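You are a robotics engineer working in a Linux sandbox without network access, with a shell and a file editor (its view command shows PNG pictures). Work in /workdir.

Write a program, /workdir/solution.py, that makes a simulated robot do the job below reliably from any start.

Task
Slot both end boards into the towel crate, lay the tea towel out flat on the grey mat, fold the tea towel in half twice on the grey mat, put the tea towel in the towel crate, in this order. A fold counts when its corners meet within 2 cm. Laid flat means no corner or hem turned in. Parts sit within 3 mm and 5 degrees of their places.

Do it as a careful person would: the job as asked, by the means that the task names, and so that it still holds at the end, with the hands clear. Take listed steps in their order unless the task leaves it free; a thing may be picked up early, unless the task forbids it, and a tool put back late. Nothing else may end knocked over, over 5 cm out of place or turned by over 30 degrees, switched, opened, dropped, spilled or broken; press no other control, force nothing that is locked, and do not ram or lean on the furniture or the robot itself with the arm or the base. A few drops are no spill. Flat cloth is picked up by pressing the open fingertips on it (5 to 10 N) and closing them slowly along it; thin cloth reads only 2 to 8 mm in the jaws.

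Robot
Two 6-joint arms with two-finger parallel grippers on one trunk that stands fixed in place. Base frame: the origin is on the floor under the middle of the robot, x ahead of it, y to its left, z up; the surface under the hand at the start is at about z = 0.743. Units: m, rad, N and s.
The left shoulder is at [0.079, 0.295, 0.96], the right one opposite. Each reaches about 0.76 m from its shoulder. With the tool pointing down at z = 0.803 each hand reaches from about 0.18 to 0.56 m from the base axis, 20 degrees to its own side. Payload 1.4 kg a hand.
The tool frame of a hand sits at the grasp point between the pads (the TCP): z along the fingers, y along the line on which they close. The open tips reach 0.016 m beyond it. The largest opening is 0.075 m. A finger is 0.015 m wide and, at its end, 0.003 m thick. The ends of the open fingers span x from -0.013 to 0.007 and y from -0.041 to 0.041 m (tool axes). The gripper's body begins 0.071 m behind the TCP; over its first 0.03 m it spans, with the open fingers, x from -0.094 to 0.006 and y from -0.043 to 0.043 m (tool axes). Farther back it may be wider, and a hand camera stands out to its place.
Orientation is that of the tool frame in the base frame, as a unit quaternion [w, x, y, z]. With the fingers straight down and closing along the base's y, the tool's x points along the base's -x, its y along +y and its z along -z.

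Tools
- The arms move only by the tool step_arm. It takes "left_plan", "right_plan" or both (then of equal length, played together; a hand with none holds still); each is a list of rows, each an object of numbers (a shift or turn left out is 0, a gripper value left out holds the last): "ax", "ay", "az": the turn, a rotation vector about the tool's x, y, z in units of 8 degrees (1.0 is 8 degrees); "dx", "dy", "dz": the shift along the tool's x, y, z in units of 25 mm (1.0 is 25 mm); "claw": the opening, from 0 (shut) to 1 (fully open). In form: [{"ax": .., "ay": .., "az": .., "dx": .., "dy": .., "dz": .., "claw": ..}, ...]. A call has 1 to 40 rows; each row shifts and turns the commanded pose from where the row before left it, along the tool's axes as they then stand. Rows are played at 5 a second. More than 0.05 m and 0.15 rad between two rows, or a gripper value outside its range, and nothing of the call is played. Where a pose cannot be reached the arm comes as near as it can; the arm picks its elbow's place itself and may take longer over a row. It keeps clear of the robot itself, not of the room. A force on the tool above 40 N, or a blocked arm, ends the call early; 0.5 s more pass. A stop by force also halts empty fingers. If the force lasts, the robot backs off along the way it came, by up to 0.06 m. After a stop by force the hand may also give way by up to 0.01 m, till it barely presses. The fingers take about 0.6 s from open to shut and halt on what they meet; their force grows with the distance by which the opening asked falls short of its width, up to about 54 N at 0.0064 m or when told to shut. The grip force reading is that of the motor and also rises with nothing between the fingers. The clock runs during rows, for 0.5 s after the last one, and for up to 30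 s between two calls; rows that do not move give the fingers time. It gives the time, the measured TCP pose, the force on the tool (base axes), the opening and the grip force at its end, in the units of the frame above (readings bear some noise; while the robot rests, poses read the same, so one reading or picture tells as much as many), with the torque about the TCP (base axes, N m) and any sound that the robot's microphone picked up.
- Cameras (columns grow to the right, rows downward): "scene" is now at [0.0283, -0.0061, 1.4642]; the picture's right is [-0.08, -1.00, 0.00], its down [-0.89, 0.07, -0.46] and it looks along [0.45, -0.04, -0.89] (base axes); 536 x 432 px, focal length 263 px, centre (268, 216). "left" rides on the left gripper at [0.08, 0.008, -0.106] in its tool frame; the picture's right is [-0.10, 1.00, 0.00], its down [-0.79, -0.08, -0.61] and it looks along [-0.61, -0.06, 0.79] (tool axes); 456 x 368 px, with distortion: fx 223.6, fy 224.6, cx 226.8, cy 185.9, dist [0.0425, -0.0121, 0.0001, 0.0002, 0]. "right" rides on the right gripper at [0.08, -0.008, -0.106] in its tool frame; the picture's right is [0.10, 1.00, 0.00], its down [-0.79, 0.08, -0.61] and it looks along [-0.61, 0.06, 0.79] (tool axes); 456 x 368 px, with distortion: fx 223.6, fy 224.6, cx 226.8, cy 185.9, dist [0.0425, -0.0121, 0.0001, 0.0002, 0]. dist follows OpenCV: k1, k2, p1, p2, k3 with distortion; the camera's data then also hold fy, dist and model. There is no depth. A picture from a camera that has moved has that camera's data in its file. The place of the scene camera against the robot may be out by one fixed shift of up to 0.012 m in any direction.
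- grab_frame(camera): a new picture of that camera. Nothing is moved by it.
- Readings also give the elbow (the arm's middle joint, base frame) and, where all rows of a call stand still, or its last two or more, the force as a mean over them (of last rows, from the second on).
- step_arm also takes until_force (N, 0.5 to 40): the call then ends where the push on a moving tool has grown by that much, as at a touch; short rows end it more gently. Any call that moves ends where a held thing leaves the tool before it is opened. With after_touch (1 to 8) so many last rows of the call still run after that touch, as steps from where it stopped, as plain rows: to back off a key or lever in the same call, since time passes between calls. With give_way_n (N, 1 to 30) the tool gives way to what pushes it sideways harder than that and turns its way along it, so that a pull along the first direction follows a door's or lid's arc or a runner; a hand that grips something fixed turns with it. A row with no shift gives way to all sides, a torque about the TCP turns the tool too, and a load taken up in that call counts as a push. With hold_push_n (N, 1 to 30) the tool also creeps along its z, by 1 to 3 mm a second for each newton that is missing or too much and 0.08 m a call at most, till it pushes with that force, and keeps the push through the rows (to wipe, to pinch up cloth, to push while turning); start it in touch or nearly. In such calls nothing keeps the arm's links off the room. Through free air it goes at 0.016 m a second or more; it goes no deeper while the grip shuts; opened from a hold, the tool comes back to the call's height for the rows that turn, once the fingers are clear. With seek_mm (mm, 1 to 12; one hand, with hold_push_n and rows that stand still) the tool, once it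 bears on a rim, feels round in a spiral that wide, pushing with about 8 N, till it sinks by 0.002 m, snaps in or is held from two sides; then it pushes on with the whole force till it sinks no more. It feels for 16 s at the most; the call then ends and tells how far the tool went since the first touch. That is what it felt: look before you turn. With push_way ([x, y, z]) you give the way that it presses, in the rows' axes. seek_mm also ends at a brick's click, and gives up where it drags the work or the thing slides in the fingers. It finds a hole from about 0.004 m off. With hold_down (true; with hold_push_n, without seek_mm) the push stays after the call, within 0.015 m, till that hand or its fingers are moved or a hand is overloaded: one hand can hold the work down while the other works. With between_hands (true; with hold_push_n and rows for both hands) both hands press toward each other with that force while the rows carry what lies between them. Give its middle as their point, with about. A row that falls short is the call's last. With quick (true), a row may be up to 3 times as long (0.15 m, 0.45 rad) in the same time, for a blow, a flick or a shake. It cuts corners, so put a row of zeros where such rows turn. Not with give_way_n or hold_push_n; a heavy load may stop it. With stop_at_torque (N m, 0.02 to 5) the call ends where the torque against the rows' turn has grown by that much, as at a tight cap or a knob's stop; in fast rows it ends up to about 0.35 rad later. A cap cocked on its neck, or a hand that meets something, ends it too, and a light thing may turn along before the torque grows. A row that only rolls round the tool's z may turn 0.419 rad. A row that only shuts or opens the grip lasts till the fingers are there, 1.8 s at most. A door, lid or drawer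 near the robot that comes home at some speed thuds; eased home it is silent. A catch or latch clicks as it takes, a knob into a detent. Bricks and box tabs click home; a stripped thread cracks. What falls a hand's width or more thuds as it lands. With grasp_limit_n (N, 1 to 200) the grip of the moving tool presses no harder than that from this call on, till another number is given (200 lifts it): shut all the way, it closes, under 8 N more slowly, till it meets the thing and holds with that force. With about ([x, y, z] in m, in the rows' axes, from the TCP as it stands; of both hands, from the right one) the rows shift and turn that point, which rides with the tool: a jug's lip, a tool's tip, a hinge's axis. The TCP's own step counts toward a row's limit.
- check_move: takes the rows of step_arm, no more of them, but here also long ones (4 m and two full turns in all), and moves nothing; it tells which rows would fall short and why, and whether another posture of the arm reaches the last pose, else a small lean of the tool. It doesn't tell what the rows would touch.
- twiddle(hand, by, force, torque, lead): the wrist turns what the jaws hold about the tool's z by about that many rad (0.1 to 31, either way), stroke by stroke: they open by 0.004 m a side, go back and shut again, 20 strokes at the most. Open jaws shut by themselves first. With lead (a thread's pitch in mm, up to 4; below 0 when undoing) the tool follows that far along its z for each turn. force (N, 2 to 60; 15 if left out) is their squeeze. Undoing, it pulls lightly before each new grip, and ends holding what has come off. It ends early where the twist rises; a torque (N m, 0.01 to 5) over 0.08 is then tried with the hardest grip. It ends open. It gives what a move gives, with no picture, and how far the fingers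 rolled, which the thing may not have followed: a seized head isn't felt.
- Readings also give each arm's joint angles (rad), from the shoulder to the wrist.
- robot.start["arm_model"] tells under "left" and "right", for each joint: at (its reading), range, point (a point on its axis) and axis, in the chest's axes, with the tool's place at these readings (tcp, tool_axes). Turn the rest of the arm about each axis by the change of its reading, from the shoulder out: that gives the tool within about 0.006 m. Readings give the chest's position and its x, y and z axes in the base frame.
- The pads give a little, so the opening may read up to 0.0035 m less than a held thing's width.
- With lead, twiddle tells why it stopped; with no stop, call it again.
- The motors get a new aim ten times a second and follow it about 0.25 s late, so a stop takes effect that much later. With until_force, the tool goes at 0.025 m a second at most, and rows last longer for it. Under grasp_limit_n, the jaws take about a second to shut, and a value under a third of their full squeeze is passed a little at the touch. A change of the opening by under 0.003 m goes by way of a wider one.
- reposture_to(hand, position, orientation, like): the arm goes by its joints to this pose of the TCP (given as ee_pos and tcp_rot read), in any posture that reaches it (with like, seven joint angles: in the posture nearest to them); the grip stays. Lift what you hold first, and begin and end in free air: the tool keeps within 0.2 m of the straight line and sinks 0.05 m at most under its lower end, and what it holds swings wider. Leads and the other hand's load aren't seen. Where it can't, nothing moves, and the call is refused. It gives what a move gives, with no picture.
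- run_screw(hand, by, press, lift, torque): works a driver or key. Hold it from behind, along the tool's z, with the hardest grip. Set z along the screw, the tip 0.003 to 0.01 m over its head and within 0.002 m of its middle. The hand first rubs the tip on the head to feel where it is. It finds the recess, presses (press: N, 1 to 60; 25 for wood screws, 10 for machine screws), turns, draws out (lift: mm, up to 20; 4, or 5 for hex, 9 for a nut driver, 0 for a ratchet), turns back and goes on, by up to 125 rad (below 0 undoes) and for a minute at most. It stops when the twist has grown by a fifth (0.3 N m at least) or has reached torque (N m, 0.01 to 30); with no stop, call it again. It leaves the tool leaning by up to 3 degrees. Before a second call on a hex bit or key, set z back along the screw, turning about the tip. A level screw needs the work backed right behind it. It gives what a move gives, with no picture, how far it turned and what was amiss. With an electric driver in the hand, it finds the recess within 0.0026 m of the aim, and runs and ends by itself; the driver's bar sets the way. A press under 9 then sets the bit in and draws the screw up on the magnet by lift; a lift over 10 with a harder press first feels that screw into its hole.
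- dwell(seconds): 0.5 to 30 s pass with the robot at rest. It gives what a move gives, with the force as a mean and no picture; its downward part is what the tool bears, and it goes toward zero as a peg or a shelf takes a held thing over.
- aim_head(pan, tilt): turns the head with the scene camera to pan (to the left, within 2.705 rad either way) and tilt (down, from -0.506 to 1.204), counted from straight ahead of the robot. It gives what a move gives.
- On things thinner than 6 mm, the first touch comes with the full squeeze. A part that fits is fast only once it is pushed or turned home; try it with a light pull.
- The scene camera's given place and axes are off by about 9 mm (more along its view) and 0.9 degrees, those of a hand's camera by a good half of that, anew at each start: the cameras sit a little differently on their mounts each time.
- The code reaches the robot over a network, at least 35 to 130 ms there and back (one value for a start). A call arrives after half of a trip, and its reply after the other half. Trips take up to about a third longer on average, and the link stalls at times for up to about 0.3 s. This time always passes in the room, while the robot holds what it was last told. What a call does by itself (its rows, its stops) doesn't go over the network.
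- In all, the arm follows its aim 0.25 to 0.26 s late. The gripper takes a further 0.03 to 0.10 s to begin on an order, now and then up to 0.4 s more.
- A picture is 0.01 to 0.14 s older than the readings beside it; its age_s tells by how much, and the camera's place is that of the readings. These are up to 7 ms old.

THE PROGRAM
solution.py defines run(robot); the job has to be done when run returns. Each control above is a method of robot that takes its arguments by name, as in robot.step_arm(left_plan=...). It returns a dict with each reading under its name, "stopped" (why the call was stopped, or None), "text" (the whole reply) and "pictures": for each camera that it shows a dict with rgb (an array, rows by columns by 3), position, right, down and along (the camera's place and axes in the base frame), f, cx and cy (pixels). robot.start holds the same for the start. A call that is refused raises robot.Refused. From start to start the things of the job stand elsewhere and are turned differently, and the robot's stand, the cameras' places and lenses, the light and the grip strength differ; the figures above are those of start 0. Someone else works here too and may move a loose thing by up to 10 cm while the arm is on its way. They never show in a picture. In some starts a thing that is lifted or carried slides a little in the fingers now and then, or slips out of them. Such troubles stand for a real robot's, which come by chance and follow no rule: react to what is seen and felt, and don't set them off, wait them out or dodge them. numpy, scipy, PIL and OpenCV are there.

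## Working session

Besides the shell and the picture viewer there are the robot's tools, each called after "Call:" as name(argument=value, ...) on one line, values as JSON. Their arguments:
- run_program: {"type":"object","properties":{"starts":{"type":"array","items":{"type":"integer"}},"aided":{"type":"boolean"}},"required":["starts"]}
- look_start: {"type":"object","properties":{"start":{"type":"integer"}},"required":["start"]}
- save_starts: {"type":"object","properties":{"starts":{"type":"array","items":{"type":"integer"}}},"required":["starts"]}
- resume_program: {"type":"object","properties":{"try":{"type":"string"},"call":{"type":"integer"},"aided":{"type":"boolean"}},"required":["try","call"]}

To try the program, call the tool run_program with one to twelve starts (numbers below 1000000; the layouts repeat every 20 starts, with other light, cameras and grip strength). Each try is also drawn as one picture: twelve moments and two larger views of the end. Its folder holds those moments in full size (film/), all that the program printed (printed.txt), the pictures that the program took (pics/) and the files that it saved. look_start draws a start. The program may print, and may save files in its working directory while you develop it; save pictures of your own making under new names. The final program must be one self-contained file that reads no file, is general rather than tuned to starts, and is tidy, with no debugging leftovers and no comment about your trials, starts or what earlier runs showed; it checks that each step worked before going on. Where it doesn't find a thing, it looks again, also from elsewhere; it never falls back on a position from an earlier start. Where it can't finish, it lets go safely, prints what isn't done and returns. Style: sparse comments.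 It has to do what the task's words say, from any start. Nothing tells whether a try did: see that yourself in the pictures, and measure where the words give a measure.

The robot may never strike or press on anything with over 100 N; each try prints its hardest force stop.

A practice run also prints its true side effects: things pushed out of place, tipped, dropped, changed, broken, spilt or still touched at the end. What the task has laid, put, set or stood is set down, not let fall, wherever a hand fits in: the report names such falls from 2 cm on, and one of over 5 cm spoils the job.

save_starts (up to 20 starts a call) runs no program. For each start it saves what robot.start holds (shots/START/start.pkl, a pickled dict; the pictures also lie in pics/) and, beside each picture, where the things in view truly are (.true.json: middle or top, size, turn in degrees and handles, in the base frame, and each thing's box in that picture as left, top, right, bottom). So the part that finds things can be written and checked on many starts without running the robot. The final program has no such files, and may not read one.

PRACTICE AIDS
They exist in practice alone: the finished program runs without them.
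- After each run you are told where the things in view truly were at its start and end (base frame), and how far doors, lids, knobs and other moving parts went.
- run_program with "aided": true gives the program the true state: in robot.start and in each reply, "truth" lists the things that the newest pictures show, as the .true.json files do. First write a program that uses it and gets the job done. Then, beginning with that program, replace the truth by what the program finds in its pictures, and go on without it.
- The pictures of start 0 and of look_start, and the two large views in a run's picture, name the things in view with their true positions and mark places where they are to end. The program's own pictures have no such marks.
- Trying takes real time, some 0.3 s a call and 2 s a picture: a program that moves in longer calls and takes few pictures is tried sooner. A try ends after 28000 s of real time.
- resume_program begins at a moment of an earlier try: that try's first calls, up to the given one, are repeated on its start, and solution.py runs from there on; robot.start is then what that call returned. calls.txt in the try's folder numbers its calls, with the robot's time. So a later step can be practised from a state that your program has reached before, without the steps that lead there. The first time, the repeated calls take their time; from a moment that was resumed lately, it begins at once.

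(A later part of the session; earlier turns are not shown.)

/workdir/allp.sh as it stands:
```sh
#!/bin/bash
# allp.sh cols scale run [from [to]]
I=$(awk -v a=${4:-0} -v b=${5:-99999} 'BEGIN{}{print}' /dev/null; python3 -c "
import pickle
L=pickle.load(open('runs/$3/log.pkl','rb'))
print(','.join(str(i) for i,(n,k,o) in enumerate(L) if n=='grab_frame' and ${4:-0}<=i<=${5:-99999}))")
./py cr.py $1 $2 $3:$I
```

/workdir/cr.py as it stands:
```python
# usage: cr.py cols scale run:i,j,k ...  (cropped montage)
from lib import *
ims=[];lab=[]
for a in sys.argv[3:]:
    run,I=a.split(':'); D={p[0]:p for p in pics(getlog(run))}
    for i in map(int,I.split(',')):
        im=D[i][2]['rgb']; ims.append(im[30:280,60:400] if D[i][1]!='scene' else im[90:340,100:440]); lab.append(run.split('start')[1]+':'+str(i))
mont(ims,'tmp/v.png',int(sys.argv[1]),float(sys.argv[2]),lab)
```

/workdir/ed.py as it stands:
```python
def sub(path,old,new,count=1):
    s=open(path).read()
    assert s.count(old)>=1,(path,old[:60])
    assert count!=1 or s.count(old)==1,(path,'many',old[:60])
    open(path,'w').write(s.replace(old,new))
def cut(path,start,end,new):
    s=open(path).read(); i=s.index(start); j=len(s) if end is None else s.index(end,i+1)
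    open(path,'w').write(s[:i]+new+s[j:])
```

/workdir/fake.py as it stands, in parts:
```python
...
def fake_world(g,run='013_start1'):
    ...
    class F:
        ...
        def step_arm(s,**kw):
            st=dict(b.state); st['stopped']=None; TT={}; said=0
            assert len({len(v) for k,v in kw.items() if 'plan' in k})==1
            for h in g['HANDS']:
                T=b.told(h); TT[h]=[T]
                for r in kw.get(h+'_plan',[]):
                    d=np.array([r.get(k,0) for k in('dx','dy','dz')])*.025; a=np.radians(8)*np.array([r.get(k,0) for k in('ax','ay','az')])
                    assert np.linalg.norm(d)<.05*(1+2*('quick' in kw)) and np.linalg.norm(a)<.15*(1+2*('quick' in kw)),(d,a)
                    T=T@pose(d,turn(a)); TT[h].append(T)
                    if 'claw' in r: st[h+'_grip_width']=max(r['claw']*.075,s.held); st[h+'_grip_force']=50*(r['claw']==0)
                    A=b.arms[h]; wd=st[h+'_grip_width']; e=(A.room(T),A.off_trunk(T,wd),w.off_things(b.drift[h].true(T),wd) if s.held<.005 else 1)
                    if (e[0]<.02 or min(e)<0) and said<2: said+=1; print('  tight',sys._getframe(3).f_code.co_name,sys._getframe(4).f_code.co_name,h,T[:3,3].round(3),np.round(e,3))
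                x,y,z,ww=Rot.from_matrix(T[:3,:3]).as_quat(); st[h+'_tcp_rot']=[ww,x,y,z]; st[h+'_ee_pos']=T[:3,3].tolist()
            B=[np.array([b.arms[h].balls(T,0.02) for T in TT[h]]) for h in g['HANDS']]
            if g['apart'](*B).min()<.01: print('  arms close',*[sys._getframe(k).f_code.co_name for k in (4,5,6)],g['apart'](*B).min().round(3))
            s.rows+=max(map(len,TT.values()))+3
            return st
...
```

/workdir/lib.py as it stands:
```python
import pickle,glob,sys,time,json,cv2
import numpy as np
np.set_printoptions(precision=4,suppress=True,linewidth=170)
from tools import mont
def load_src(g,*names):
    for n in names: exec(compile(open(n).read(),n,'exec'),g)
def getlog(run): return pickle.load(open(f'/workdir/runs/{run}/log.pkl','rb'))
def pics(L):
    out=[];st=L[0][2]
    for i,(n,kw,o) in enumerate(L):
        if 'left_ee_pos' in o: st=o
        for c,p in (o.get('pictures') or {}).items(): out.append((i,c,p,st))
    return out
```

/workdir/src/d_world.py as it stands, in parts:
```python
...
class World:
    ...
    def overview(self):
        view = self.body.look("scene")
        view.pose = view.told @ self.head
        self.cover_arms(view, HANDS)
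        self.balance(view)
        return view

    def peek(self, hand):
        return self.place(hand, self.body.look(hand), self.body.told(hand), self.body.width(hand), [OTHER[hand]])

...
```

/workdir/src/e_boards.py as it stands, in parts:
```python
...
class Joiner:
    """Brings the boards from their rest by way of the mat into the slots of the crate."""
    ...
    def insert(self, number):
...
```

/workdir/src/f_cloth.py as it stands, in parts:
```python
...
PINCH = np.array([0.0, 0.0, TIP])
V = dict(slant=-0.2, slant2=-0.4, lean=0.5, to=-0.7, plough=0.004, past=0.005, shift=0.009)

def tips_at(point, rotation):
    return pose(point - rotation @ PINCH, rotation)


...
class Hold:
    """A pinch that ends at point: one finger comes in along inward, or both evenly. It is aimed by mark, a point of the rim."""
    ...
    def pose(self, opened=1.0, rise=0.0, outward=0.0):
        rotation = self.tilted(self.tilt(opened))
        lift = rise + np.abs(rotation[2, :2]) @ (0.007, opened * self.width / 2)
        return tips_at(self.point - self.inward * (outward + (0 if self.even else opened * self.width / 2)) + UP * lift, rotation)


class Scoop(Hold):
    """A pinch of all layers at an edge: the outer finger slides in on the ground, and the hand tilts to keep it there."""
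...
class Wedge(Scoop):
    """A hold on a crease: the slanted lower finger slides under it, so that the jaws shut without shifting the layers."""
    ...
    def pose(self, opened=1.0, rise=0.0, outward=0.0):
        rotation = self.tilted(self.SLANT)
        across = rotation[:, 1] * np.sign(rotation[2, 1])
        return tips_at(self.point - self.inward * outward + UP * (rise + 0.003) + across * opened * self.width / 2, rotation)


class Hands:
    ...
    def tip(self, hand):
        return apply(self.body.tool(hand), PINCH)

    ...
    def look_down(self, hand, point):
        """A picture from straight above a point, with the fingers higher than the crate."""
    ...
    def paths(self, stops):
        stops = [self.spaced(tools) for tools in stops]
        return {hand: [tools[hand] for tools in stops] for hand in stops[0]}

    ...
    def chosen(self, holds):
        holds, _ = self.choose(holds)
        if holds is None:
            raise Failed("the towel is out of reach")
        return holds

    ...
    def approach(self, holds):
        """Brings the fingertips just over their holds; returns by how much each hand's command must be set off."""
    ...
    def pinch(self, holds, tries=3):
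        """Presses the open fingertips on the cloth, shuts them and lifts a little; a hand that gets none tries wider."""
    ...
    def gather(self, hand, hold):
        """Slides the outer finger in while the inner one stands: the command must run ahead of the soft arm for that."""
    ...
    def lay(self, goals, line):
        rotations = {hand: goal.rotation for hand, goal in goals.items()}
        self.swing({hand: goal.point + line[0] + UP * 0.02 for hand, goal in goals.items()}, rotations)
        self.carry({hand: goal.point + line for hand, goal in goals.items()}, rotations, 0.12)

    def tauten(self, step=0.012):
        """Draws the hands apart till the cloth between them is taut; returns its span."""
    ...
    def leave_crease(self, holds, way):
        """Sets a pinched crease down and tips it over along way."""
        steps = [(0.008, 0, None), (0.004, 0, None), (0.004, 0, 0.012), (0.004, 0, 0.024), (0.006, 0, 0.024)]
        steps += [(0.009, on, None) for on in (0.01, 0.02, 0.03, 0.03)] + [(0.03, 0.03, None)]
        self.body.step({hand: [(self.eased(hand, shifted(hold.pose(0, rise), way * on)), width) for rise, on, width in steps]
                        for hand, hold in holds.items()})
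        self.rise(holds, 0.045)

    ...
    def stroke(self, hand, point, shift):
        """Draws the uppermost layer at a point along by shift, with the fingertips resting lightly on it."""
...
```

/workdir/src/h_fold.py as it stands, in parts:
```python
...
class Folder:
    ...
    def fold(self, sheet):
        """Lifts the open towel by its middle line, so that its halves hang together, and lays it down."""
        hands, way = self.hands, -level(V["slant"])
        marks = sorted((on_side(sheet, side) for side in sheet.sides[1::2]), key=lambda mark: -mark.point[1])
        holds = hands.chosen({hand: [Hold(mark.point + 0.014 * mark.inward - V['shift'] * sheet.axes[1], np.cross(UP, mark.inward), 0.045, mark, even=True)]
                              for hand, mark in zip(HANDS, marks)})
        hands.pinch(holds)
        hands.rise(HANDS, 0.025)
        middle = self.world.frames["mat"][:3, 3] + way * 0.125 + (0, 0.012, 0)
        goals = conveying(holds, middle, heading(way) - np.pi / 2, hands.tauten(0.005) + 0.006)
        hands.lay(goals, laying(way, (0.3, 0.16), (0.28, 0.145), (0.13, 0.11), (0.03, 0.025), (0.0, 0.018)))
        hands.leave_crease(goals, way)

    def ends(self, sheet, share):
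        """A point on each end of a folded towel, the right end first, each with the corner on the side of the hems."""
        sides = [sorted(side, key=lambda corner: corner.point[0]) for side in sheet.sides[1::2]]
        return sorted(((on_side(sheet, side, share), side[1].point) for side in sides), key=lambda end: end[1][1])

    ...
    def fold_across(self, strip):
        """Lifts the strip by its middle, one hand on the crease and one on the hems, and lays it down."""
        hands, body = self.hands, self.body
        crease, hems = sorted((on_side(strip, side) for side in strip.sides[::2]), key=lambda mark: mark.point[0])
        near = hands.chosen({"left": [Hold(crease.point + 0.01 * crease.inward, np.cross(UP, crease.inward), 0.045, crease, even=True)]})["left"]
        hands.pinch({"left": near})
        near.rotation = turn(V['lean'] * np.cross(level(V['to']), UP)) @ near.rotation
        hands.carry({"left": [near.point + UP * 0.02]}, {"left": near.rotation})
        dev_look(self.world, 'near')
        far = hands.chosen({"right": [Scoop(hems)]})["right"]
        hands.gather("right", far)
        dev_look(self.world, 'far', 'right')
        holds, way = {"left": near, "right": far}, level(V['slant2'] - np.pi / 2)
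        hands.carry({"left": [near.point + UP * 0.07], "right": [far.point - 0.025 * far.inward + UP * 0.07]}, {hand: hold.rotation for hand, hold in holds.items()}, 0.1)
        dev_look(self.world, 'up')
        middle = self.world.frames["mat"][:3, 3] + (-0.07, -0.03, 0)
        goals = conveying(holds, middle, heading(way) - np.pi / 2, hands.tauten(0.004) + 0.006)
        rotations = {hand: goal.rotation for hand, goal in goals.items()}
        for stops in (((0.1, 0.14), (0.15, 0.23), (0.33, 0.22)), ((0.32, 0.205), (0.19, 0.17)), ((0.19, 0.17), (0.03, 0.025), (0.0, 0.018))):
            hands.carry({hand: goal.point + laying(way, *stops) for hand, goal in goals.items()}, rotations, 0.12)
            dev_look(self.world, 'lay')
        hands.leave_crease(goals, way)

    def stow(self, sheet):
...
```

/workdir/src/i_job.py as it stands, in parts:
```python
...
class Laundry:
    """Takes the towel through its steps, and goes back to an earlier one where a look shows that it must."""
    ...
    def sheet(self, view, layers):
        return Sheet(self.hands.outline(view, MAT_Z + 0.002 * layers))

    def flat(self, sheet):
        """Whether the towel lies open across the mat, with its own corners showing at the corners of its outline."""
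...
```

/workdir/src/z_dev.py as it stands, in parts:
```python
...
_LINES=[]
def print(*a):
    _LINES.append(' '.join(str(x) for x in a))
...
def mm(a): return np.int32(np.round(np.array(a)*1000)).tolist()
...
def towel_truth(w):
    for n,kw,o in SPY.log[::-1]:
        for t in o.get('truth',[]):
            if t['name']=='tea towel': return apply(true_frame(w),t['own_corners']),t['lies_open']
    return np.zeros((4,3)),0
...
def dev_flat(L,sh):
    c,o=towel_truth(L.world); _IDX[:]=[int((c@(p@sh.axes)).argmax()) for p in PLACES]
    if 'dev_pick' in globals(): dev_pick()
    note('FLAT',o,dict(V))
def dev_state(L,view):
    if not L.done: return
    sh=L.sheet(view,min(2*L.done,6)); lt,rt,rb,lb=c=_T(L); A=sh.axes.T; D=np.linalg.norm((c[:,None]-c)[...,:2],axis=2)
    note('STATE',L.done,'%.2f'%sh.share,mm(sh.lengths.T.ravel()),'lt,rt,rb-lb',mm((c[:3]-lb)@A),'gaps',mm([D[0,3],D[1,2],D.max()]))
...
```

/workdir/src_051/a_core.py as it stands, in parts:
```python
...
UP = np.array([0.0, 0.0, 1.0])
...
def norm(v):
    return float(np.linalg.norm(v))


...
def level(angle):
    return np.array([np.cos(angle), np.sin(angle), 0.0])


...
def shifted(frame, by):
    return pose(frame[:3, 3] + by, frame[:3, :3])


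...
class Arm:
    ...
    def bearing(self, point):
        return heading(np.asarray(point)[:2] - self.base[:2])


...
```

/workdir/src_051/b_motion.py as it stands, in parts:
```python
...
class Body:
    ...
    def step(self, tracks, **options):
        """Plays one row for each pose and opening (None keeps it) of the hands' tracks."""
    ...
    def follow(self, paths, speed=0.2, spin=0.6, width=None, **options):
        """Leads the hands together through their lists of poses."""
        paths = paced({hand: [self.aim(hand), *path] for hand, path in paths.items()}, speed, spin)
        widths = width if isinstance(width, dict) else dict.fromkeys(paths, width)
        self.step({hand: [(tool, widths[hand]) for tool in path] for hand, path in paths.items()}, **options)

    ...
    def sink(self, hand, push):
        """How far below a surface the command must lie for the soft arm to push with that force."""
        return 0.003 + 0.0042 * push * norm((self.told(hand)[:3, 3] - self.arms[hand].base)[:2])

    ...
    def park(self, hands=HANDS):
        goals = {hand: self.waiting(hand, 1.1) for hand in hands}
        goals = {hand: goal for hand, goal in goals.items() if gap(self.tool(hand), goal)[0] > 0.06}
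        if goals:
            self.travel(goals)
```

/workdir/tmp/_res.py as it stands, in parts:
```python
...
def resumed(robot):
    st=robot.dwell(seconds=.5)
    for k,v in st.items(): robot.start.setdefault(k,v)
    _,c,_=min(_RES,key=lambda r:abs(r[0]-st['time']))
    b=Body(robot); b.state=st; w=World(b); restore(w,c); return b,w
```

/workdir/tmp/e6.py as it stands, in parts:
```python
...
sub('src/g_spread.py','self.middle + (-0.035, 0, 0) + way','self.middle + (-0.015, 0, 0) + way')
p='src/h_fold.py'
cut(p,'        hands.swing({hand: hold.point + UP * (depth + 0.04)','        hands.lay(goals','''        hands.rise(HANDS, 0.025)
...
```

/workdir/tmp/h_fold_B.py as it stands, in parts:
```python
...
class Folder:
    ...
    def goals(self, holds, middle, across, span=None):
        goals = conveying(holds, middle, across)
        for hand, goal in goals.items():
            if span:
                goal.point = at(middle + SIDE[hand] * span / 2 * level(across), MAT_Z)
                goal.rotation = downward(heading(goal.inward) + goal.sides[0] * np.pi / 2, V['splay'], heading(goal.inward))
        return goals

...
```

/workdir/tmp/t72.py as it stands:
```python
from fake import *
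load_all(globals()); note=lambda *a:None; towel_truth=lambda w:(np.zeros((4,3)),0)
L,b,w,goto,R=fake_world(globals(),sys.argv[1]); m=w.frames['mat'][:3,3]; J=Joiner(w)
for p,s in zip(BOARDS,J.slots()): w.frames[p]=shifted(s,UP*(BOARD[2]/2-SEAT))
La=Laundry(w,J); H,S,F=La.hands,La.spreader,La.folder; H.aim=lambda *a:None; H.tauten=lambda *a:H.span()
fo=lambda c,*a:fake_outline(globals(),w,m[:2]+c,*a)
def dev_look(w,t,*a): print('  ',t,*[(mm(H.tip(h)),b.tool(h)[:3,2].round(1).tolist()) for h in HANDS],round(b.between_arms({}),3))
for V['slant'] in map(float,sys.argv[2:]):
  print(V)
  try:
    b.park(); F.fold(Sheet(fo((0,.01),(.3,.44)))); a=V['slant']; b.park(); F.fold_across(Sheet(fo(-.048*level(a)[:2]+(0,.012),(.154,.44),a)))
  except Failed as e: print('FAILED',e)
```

```bash
cd /workdir && sed -i 's/lean=0.5, to=-0.7/lean=0.8, to=-0.55/' src/f_cloth.py && sed -i 's/for k in (4,5,6)/for k in (3,4,5)/' fake.py && ./py tmp/t72.py 040_start12 -0.2 -0.4 2>&1 | tail -30
cat > tmp/x12.py <<'E'

def run(robot):
    b,w=resumed(robot); J=Joiner(w); La=Laundry(w,J); H=La.hands; F=La.folder
    def state(done):
        La.done=done; b.park(); v=w.overview(); dev_state(La,v); print('!',_LINES[-1]); return La.sheet(v,2*done)
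    b.park(); sh=La.sheet(w.overview(),1); La.flat(sh); dev_flat(La,sh)
    F.fold(sh); sh=state(1)
    F.fold_across(sh); sh=state(2); H.look_down('right',sh.centre)
E
./mkres tmp/x12.py 018_start1:257
```

```text
{'slant': -0.2, 'slant2': -0.4, 'lean': 0.8, 'to': -0.55, 'plough': 0.004, 'past': 0.005, 'shift': 0.009}
   near ([351, -36, 763], [0.7, -0.4, -0.6]) ([191, -559, 954], [-0.0, 0.0, -1.0]) 0.391
  arms close play gather fold_across 0.008
   far ([351, -36, 763], [0.7, -0.4, -0.6]) ([423, -50, 763], [-0.2, 0.0, -1.0]) 0.029
  arms close follow carry fold_across 0.009
   up ([351, -36, 813], [0.7, -0.4, -0.6]) ([456, -57, 813], [0.0, -0.0, -1.0]) 0.042
   lay ([446, 235, 963], [0.6, -0.5, -0.6]) ([550, 192, 963], [0.6, 0.6, -0.5]) 0.034
   lay ([392, 107, 913], [0.6, -0.5, -0.6]) ([496, 63, 913], [0.3, 0.3, -0.9]) 0.029
  arms close follow carry fold_across -0.003
   lay ([318, -68, 761], [0.4, -0.2, -0.9]) ([422, -112, 761], [0.0, -0.0, -1.0]) 0.015
  tight leave_crease fold_across left [ 0.295 -0.081  0.77 ] [ 0.788 -0.003  0.204]
  tight leave_crease fold_across left [ 0.295 -0.081  0.77 ] [ 0.788 -0.003  0.204]
  arms close leave_crease fold_across <module> -0.003
  tight follow rise left [ 0.296 -0.08   0.812] [ 0.801 -0.001  0.222]
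  tight follow rise left [ 0.296 -0.08   0.834] [ 0.777 -0.004  0.225]
  arms close follow rise leave_crease 0.003
{'slant': -0.4, 'slant2': -0.4, 'lean': 0.8, 'to': -0.55, 'plough': 0.004, 'past': 0.005, 'shift': 0.009}
   near ([358, -14, 763], [0.7, -0.4, -0.6]) ([191, -559, 954], [-0.0, 0.0, -1.0]) 0.406
   far ([358, -14, 763], [0.7, -0.4, -0.6]) ([426, -42, 763], [-0.2, 0.1, -1.0]) 0.037
   up ([358, -14, 813], [0.7, -0.4, -0.6]) ([456, -55, 813], [0.0, -0.0, -1.0]) 0.049
   lay ([446, 235, 963], [0.7, -0.4, -0.6]) ([550, 192, 963], [0.6, 0.6, -0.5]) 0.03
   lay ([392, 106, 913], [0.7, -0.4, -0.6]) ([496, 63, 913], [0.3, 0.3, -0.9]) 0.031
  arms close follow carry fold_across 0.006
   lay ([318, -69, 761], [0.5, -0.1, -0.9]) ([422, -112, 761], [0.0, -0.0, -1.0]) 0.026
  tight leave_crease fold_across left [ 0.302 -0.064  0.769] [ 0.827 -0.005  0.212]
  tight leave_crease fold_across left [ 0.299 -0.073  0.77 ] [ 0.762 -0.01   0.197]
  arms close leave_crease fold_across <module> 0.006
  tight follow rise left [ 0.295 -0.081  0.811] [ 0.796 -0.015  0.215]
  tight follow rise left [ 0.296 -0.081  0.833] [ 0.773 -0.017  0.219]
```

Call:
resume_program(try="018_start1", call=257, aided=true)

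```text
start 1: the program ran to its end; ended at 544 s after 23 calls; force stops 0; side effects: tt towel is still touched; picture: runs/054_start1/film.png
truly, at the start (base frame, m): end board middle [0.223, 0.329, 0.778], turned -82.0 degrees; end board middle [0.273, 0.336, 0.778], turned -82.0 degrees; tea towel middle [0.498, 0.309, 0.759], its own corners [[0.451, 0.386, 0.741], [0.403, 0.274, 0.741], [0.595, 0.3, 0.741], [0.554, 0.376, 0.741]], 24% lying open; grey mat top [0.445, -0.07, 0.743], turned -90.0 degrees; towel crate top [0.405, -0.465, 0.748], turned -90.0 degrees; board rest middle [0.248, 0.332, 0.75], turned -82.0 degrees
truly, at the end (base frame, m): end board middle [0.234, -0.469, 0.781], turned 90.0 degrees; end board middle [0.564, -0.473, 0.781], turned -90.0 degrees; tea towel middle [0.375, -0.045, 0.747], its own corners [[0.472, 0.125, 0.759], [0.485, 0.141, 0.76], [0.393, -0.264, 0.745], [0.39, -0.267, 0.744]], 48% lying open; grey mat top [0.445, -0.07, 0.743], turned -90.0 degrees; towel crate top [0.4, -0.47, 0.748], turned -91.0 degrees; towel crate middle [0.4, -0.47, 0.77], turned -91.0 degrees; board rest middle [0.247, 0.332, 0.75], turned -82.0 degrees
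! [18 527s] STATE 1 0.52 [439, 437, 159, 167] lt,rt,rb-lb [[18, 9], [-410, 16], [-412, 11]] gaps [20, 5, 429]
CRASH enumerate(stops, 1)]), speed=speed)
                            ^^^^^^^^^^^^^^^^^^^^^^^^^^^^^^^^^^^^^^^^^^^^^^^^^^^^^^^^
  File "solution.py", line 376, in follow
    self.step({hand: [(tool, widths[hand]) for tool in path] for hand, path in paths.items()}, **options)
    ~~~~~~~~~^^^^^^^^^^^^^^^^^^^^^^^^^^^^^^^^^^^^^^^^^^^^^^^^^^^^^^^^^^^^^^^^^^^^^^^^^^^^^^^^^^^^^^^^^^^^
  File "solution.py", line 368, in step
    raise Halted(reason)
<run_path>.Halted: left hand out of reach, approached as far as the arm can: row 4 (row 4: the arm would meet the robot's body; short by 0.002 m and 0.105 rad)

wall 110 cpu 2
```

```bash
cd /workdir; grep -E "taut|gather" runs/054_start1/out.txt | tail -4; ./allp.sh 4 0.7 054_start1 15
```

```text
[12 511s] taut 0.0146 0.4092
```

View /workdir/tmp/v.png

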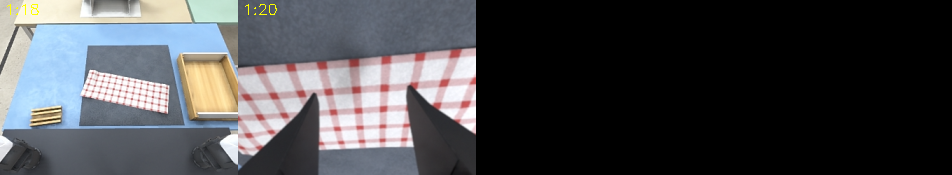

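```bash
cd /workdir && cat > tmp/e.py <<'E'
from ed import *
H='src/h_fold.py'
sub(H,"level(V['to'])","level(body.arms['left'].bearing(near.point))")
sub(H,"+ (-0.07, -0.03, 0)","+ (-0.055, 0.0, 0)")
sub(H,'''        rotations = {hand: goal.rotation for''','''        goals["left"].rotation = near.rotation
        rotations = {hand: goal.rotation for''')
sub(H,"(0.3, 0.16), (0.28, 0.145)","(0.26, 0.16), (0.25, 0.145)")
sub('src/f_cloth.py','slant=-0.2, slant2=-0.4, lean=0.8, to=-0.55,','slant=-0.4, slant2=-0.5, lean=0.8,')
E
python3 -c "import sys;sys.path.insert(0,'.');exec(open('tmp/e.py').read())"; ./py tmp/t72.py 040_start12 -0.2 -0.4 -0.6 2>&1 | tail -40; grep -n "def off_trunk" -B22 -A14 src/a_core.py
```

```text
{'slant': -0.2, 'slant2': -0.5, 'lean': 0.8, 'plough': 0.004, 'past': 0.005, 'shift': 0.009}
   near ([351, -36, 763], [0.5, -0.5, -0.6]) ([191, -559, 954], [-0.0, 0.0, -1.0]) 0.43
  arms close play gather fold_across -0.004
   far ([351, -36, 763], [0.5, -0.5, -0.6]) ([423, -50, 763], [-0.2, 0.0, -1.0]) 0.015
  arms close follow carry fold_across -0.002
   up ([351, -36, 813], [0.5, -0.5, -0.6]) ([456, -57, 813], [0.0, -0.0, -1.0]) 0.028
   lay ([494, 259, 963], [0.5, -0.5, -0.6]) ([593, 204, 963], [0.7, 0.6, -0.4]) 0.051
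   lay ([427, 136, 913], [0.5, -0.5, -0.6]) ([526, 82, 913], [0.4, 0.4, -0.8]) 0.035
   lay ([336, -31, 761], [0.5, -0.5, -0.7]) ([435, -85, 761], [0.0, -0.0, -1.0]) 0.043
  arms close leave_crease fold_across <module> -0.004
  arms close follow rise leave_crease 0.005
{'slant': -0.4, 'slant2': -0.5, 'lean': 0.8, 'plough': 0.004, 'past': 0.005, 'shift': 0.009}
   near ([358, -14, 763], [0.6, -0.5, -0.6]) ([191, -559, 954], [-0.0, 0.0, -1.0]) 0.439
  arms close play gather fold_across 0.008
   far ([358, -14, 763], [0.6, -0.5, -0.6]) ([426, -42, 763], [-0.2, 0.1, -1.0]) 0.027
  arms close follow carry fold_across 0.009
   up ([358, -14, 813], [0.6, -0.5, -0.6]) ([456, -55, 813], [0.0, -0.0, -1.0]) 0.04
   lay ([494, 258, 963], [0.6, -0.5, -0.6]) ([593, 205, 963], [0.7, 0.6, -0.4]) 0.048
   lay ([427, 136, 913], [0.6, -0.5, -0.6]) ([526, 82, 913], [0.4, 0.4, -0.8]) 0.032
   lay ([336, -31, 761], [0.6, -0.5, -0.6]) ([435, -85, 761], [0.0, -0.0, -1.0]) 0.049
  arms close leave_crease fold_across <module> 0.001
  arms close follow rise leave_crease 0.006
{'slant': -0.6, 'slant2': -0.5, 'lean': 0.8, 'plough': 0.004, 'past': 0.005, 'shift': 0.009}
  tight leave_crease fold right [ 0.188 -0.121  0.774] [ 0.546 -0.003  0.135]
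  tight leave_crease fold right [ 0.188 -0.121  0.774] [ 0.546 -0.003  0.135]
  tight follow rise right [ 0.189 -0.122  0.819] [ 0.614 -0.002  0.156]
  tight follow rise right [ 0.19  -0.122  0.842] [ 0.662 -0.002  0.171]
   near ([369, 6, 763], [0.6, -0.5, -0.6]) ([191, -559, 954], [-0.0, 0.0, -1.0]) 0.449
   far ([369, 6, 763], [0.6, -0.5, -0.6]) ([430, -35, 763], [-0.2, 0.1, -1.0]) 0.036
   up ([369, 6, 813], [0.6, -0.5, -0.6]) ([457, -54, 813], [0.0, -0.0, -1.0]) 0.049
   lay ([494, 259, 963], [0.6, -0.5, -0.6]) ([593, 205, 963], [0.7, 0.6, -0.4]) 0.043
   lay ([427, 136, 913], [0.6, -0.5, -0.6]) ([526, 82, 913], [0.4, 0.4, -0.8]) 0.031
   lay ([336, -31, 761], [0.6, -0.5, -0.6]) ([435, -85, 761], [0.0, -0.0, -1.0]) 0.053
149-
150-    def chain(self, joints):
151-        """The places and axes of the joints, and the pose of the tool."""
152-        frame, points, axes = np.eye(4), [], []
153-        for point, axis, angle in zip(self.points, self.axes, joints - self.rest):
154-            points.append(apply(frame, point))
155-            axes.append(frame[:3, :3] @ axis)
156-            spin = turn(axis * angle)
157-            frame = frame @ pose(point - spin @ point, spin)
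158-        return np.array(points), np.array(axes), frame @ self.tool
159-
160-    def forward(self, joints):
161-        return self.chain(joints)[2]
162-
163-    def balls(self, tool, width):
164-        """Balls (x, y, z, radius) that cover the hand and then the forearm."""
165-        joints = self.chain(self.joints(tool))[0]
166-        hand = np.array([(0, 0, 0, 0.014 + 0.4 * width), (-0.02, 0, -0.04, 0.033 + 0.4 * width), (-0.044, 0, -0.085, 0.055),
167-                         (-0.044, 0, -0.135, 0.048), (0.035, 0, -0.12, 0.025), (0.087, 0, -0.113, 0.03)])
168-        centres = np.vstack([apply(tool, hand[:, :3]), joints[4], np.linspace(joints[3], joints[2], 5)])
169-        return np.c_[centres, np.r_[hand[:, 3], np.full(6, 0.057)]]
170-
171:    def off_trunk(self, tool, width):
172-        """How far the arm stays from the robot's mast, its platform and the arm's own column."""
173-        balls = self.balls(tool, width)
174-        mast = np.linalg.norm(np.maximum(np.abs(balls[:, :2]) - (0.145, 0.07), 0), axis=1) - np.minimum(balls[:, 3], 0.045)
175-        above = np.maximum(balls[:7, 2] - self.shoulder[1], 0)
176-        column = np.linalg.norm(np.c_[balls[:7, :2] - self.base[:2], above], axis=1) - balls[:7, 3] - 0.075
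177-        fingers = apply(tool, [(x, side * (width / 2 + 0.027), TIP) for x in (-0.094, 0.007) for side in (-1, 1)])
178-        balls = np.vstack([balls[2:], np.c_[fingers, np.zeros(4)]])
179-        beyond = balls[:, [0, 2]] - PLATFORM
180-        platform = np.linalg.norm(np.maximum(beyond, 0), axis=1) + np.minimum(beyond.max(1), 0) - balls[:, 3]
181-        return float(min(mast.min(), column.min(), platform.min()))
182-
183-    def bearing(self, point):
184-        return heading(np.asarray(point)[:2] - self.base[:2])
185-
```

```bash
cd /workdir && cat > tmp/e.py <<'E'
from ed import *
H='src/h_fold.py'
sub(H,'''            dev_look(self.world, 'lay')
        hands.leave_crease(goals, way)''','''            dev_look(self.world, 'lay')
        for on, rise, width in ((0, 0.008, None), (0.002, 0.009, 0.02), (0.025, 0.016, None), (0.03, 0.06, None)):
            body.follow(hands.paths([{hand: tips_at(goal.point + way * on + UP * rise, goal.rotation) for hand, goal in goals.items()}]), 0.05, width=width)''')
E
python3 -c "import sys;sys.path.insert(0,'.');exec(open('tmp/e.py').read())"; ./mkres tmp/x12.py 018_start1:257
```

```text
(no output)
```

Call:
resume_program(try="018_start1", call=257, aided=true)

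```text
start 1: the program ran to its end; ended at 598 s after 55 calls; force stops 0; side effects: none; picture: runs/055_start1/film.png
truly, at the start (base frame, m): end board middle [0.223, 0.329, 0.778], turned -82.0 degrees; end board middle [0.273, 0.336, 0.778], turned -82.0 degrees; tea towel middle [0.498, 0.309, 0.759], its own corners [[0.451, 0.386, 0.741], [0.403, 0.274, 0.741], [0.595, 0.3, 0.741], [0.554, 0.376, 0.741]], 24% lying open; grey mat top [0.445, -0.07, 0.743], turned -90.0 degrees; towel crate top [0.405, -0.465, 0.748], turned -90.0 degrees; board rest middle [0.248, 0.332, 0.75], turned -82.0 degrees
truly, at the end (base frame, m): end board middle [0.234, -0.469, 0.781], turned 90.0 degrees; end board middle [0.564, -0.473, 0.781], turned -90.0 degrees; tea towel middle [0.419, -0.003, 0.755], its own corners [[0.522, 0.014, 0.758], [0.53, -0.007, 0.744], [0.526, 0.027, 0.744], [0.507, 0.066, 0.744]], 22% lying open; grey mat top [0.445, -0.07, 0.743], turned -90.0 degrees; board rest middle [0.247, 0.332, 0.75], turned -82.0 degrees
! [18 532s] STATE 1 0.52 [439, 444, 156, 164] lt,rt,rb-lb [[10, 5], [-419, 17], [-423, 9]] gaps [11, 9, 434]
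! [53 593s] STATE 2 0.21 [194, 166, 128, 174] lt,rt,rb-lb [[-10, 20], [12, -6], [28, -46]] gaps [22, 43, 77]
wall 252 cpu 3
```

```bash
cd /workdir; grep -E "taut|gather" runs/055_start1/out.txt | tail -4; ./allp.sh 4 0.7 055_start1 15
```

```text
[34 567s] gather [0.532, -0.01, 0.011] behind 3 744 0.0352 [0.2, -2.8, 2.5]
[35 569s] gather [0.3, -0.01, 0.013] behind 5 745 0.0209 [0.4, -3.5, 3.7]
[36 571s] gather [0.0, 0.02, 0.008] behind -7 755 0.0032 [0.3, -0.2, -0.4]
[41 574s] taut 0.0122 0.0851
```

View /workdir/tmp/v.png

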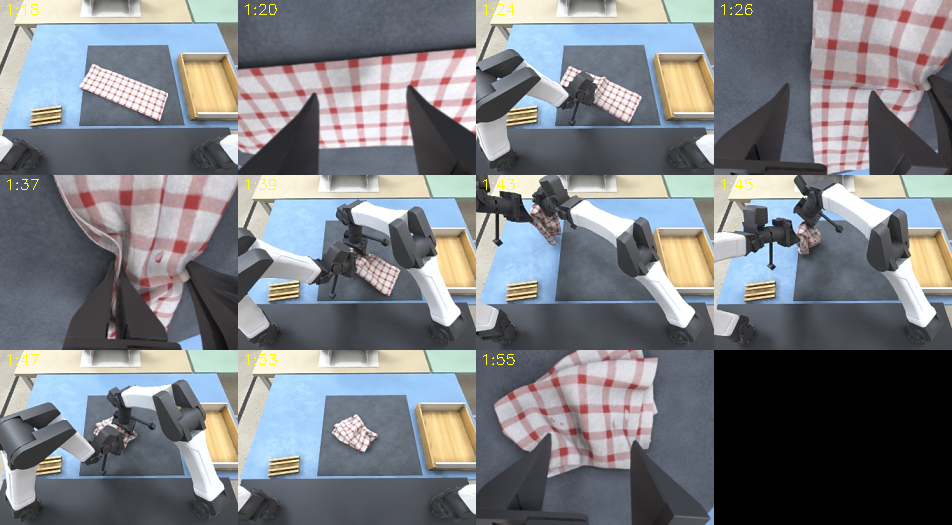

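```bash
cd /workdir && ./py cr.py 4 0.85 055_start1:37 052_start100:265 052_start101:298 052_start102:205,315 052_start103:450 052_start107:218,355 052_start108:286,415 052_start110:410 052_start111:408; for r in runs/052_*; do grep -B1 scooped $r/out.txt | grep gather | awk '{printf "%s %s %s | ", $1, $8, $10}'; done
```

```text
[263 -6 0.008 | [296 -6 0.0047 | [203 -3 0.006 | [313 -3 0.0046 | [224 -5 0.0037 | [448 -8 0.0128 | [226 -4 0.0059 | [216 -5 0.0035 | [353 -4 0.0034 | [284 -2 0.0037 | [413 -3 0.0032 | [408 -6 0.0073 | [319 -6 0.0025 | [406 -3 0.0029 | 
```

View /workdir/tmp/v.png

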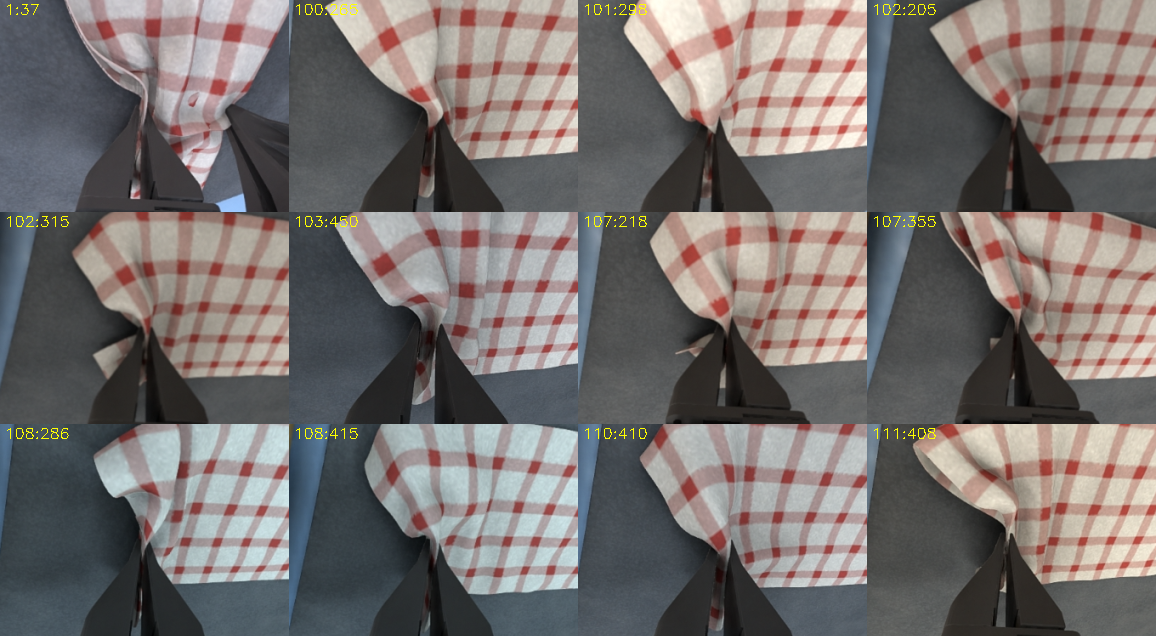

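```bash
cd /workdir && cat > tmp/x13.py <<'E'

def run(robot):
    b,w=resumed(robot); J=Joiner(w); La=Laundry(w,J); H=La.hands; F=La.folder
    T=lambda:towel_truth(w)[0]
    for hand,share,slant,push in (('left',.5,.85,3),('right',.5,.35,4),('left',.7,.55,4),('left',.3,.7,7)):
      try:
        b.park(); sh=La.sheet(w.overview(),2); c=T()
        Wedge.SLANT,Wedge.push=slant,push; mark=F.ends(sh,share)[hand=='left'][0]; hold=Wedge(mark); hold.sides=(-1,1)
        hold=H.chosen({hand:[hold]})[hand]
        offset,low=H.approach({hand:hold})[hand],-b.sink(hand,hold.push)
        def play(*steps): b.step({hand: [(shifted(hold.pose(*step), offset), step[0] * hold.width) for step in steps]})
        play(*((1, rise, 0) for rise in (0.008, 0, low, low)),*((1,low,o) for o in np.linspace(0,-.035,7))); w.peek(hand)
        play(*((1,low,o) for o in np.linspace(-.035,-.055,4))); w.peek(hand); d=mm((H.tip(hand)-hold.mark.point)@hold.inward)
        play(*((o,low,-.055) for o in (.7,.4,.2,.03,.03)),(.03,.005,-.05),(.03,.03,-.045)); w.peek(hand)
        print('!',hand,slant,push,d,b.width(hand),mm(T()-c))
        play((.03,.004,-.04),*((.6,.004,o) for o in np.linspace(-.04,.015,7)),(.6,.04,.015))
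      except Failed as e: print('!',e)
E
./mkres tmp/x13.py 053_start1:18; tail -1 runs/053_start1/calls.txt
```

```text
296 557.4 s grab_frame
```

Call:
resume_program(try="053_start1", call=275, aided=true)

```text
start 1: the program ran to its end; ended at 571 s after 31 calls; force stops 1, the hardest at 40 N; side effects: none; picture: runs/056_start1/film.png
truly, at the start (base frame, m): end board middle [0.223, 0.329, 0.778], turned -82.0 degrees; end board middle [0.273, 0.336, 0.778], turned -82.0 degrees; tea towel middle [0.498, 0.309, 0.759], its own corners [[0.451, 0.386, 0.741], [0.403, 0.274, 0.741], [0.595, 0.3, 0.741], [0.554, 0.376, 0.741]], 24% lying open; grey mat top [0.445, -0.07, 0.743], turned -90.0 degrees; towel crate top [0.405, -0.465, 0.748], turned -90.0 degrees; board rest middle [0.248, 0.332, 0.75], turned -82.0 degrees
truly, at the end (base frame, m): end board middle [0.234, -0.469, 0.781], turned 90.0 degrees; end board middle [0.564, -0.473, 0.781], turned -90.0 degrees; tea towel middle [0.38, -0.043, 0.746], its own corners [[0.431, 0.136, 0.746], [0.428, 0.142, 0.744], [0.46, -0.255, 0.746], [0.456, -0.256, 0.744]], 48% lying open; grey mat top [0.445, -0.07, 0.743], turned -90.0 degrees; towel crate top [0.4, -0.47, 0.748], turned -91.0 degrees; board rest middle [0.247, 0.332, 0.75], turned -82.0 degrees; towel crate middle [0.4, -0.47, 0.77], turned -91.0 degrees
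! stopped in row 11 (left hand): the force on the tool passed its limit at 40 N (the readings are from after the stop); the commanded pose is now the measured one
! the towel is out of reach
! left 0.55 4 50 0.004 [[-13, -32, 20], [-21, -32, 24], [7, 19, 0], [6, 19, 0]]
! left 0.7 7 46 0.0031 [[-23, 13, 3], [-31, 5, 8], [0, 4, 0], [1, 3, 0]]
wall 63 cpu 2
```

```bash
cd /workdir; ./allp.sh 5 0.65 056_start1 0
```

```text
(no output)
```

View /workdir/tmp/v.png

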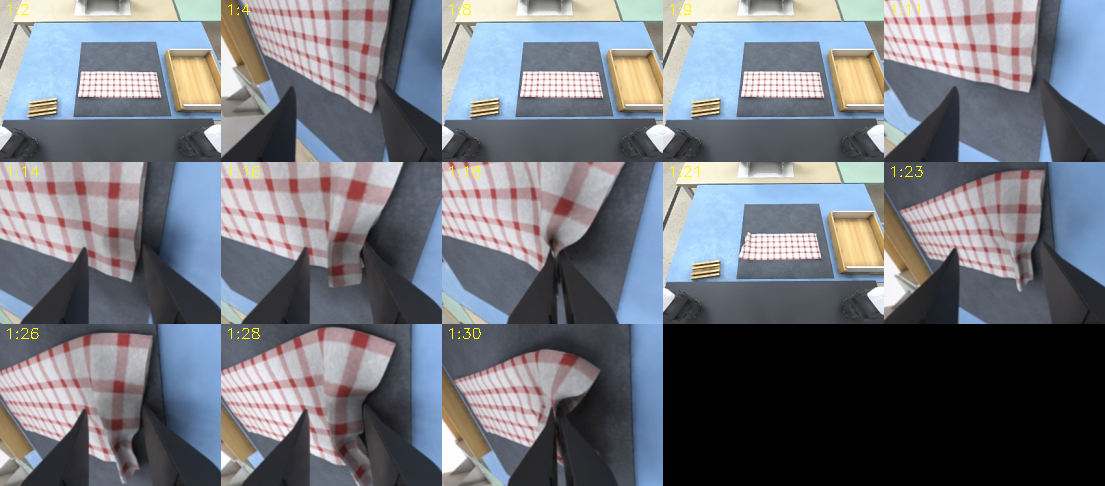

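```bash
cd /workdir && cat > tmp/e.py <<'E'
from ed import *
H='src/h_fold.py'
sub(H,'''        near = hands.chosen({"left"''','''        hands.stroke("right", hems.point + 0.012 * hems.inward, 0.028 * hems.inward)
        body.park()
        dev_look(self.world, 'bared')
        near = hands.chosen({"left"''')
sub(H,'''        far = hands.chosen({"right": [Scoop(hems)]})["right"]
        hands.gather("right", far)''','''        far = hands.chosen({"right": [Hold(hems.point + 0.01 * hems.inward, np.cross(UP, hems.inward), 0.045, hems, even=True)]})["right"]
        hands.pinch({"right": far})''')
sub(H,"far.point - 0.025 * far.inward + UP * 0.07","far.point + UP * 0.07")
sub(H,"hands.tauten(0.004) + 0.006","norm(near.point - far.point) + 0.004")
E
python3 -c "import sys;sys.path.insert(0,'.');exec(open('tmp/e.py').read())"
cat > tmp/x12.py <<'E'

def run(robot):
    b,w=resumed(robot); J=Joiner(w); La=Laundry(w,J); H=La.hands; F=La.folder; _IDX[:]=[0,2,3,1]
    def state(done):
        La.done=done; b.park(); v=w.overview(); dev_state(La,v); print('!',_LINES[-1]); return La.sheet(v,2*done)
    sh=state(1)
    F.fold_across(sh); sh=state(2); H.look_down('right',sh.centre)
E
./mkres tmp/x12.py 055_start1:18
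```

```text
(no output)
```

Call:
resume_program(try="055_start1", call=275, aided=true)

```text
start 1: the program ran to its end; ended at 604 s after 38 calls; force stops 0; side effects: none; picture: runs/057_start1/film.png
truly, at the start (base frame, m): end board middle [0.223, 0.329, 0.778], turned -82.0 degrees; end board middle [0.273, 0.336, 0.778], turned -82.0 degrees; tea towel middle [0.498, 0.309, 0.759], its own corners [[0.451, 0.386, 0.741], [0.403, 0.274, 0.741], [0.595, 0.3, 0.741], [0.554, 0.376, 0.741]], 24% lying open; grey mat top [0.445, -0.07, 0.743], turned -90.0 degrees; towel crate top [0.405, -0.465, 0.748], turned -90.0 degrees; board rest middle [0.248, 0.332, 0.75], turned -82.0 degrees
truly, at the end (base frame, m): end board middle [0.234, -0.469, 0.781], turned 90.0 degrees; end board middle [0.564, -0.473, 0.781], turned -90.0 degrees; tea towel middle [0.435, 0.012, 0.751], its own corners [[0.556, 0.059, 0.758], [0.537, 0.078, 0.749], [0.527, 0.076, 0.744], [0.542, 0.074, 0.744]], 26% lying open; grey mat top [0.445, -0.07, 0.743], turned -90.0 degrees; board rest middle [0.247, 0.332, 0.75], turned -82.0 degrees
! [2 533s] STATE 1 0.52 [439, 444, 156, 163] lt,rt,rb-lb [[-10, -5], [-430, 12], [-434, 4]] gaps [11, 9, 434]
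! [36 599s] STATE 2 0.24 [224, 215, 122, 155] lt,rt,rb-lb [[-8, 26], [-6, -8], [-1, 6]] gaps [27, 15, 34]
wall 121 cpu 3
```

```bash
cd /workdir; grep -E "bared|up|lay|near|far" runs/057_start1/out.txt | tr -d ' '; ./allp.sh 5 0.6 057_start1 0
```

```text
[10548s]bared[[528,131,760],[536,136,763],[369,-249,745],[360,-249,744]]0.49
[16565s]near[[513,129,761],[521,135,764],[356,-235,745],[350,-242,744]]0.48
[22578s]far[[514,119,761],[522,124,764],[372,-225,745],[367,-231,744]]0.46
[24580s]up[[507,106,760],[514,111,762],[383,-207,745],[378,-215,744]]0.42
[26584s]lay[[627,202,773],[610,215,771],[594,179,770],[608,189,760]]0.08
[28586s]lay[[597,147,758],[580,174,744],[561,141,744],[583,159,744]]0.13
[30589s]lay[[557,73,758],[536,99,747],[528,87,744],[543,87,744]]0.25
```

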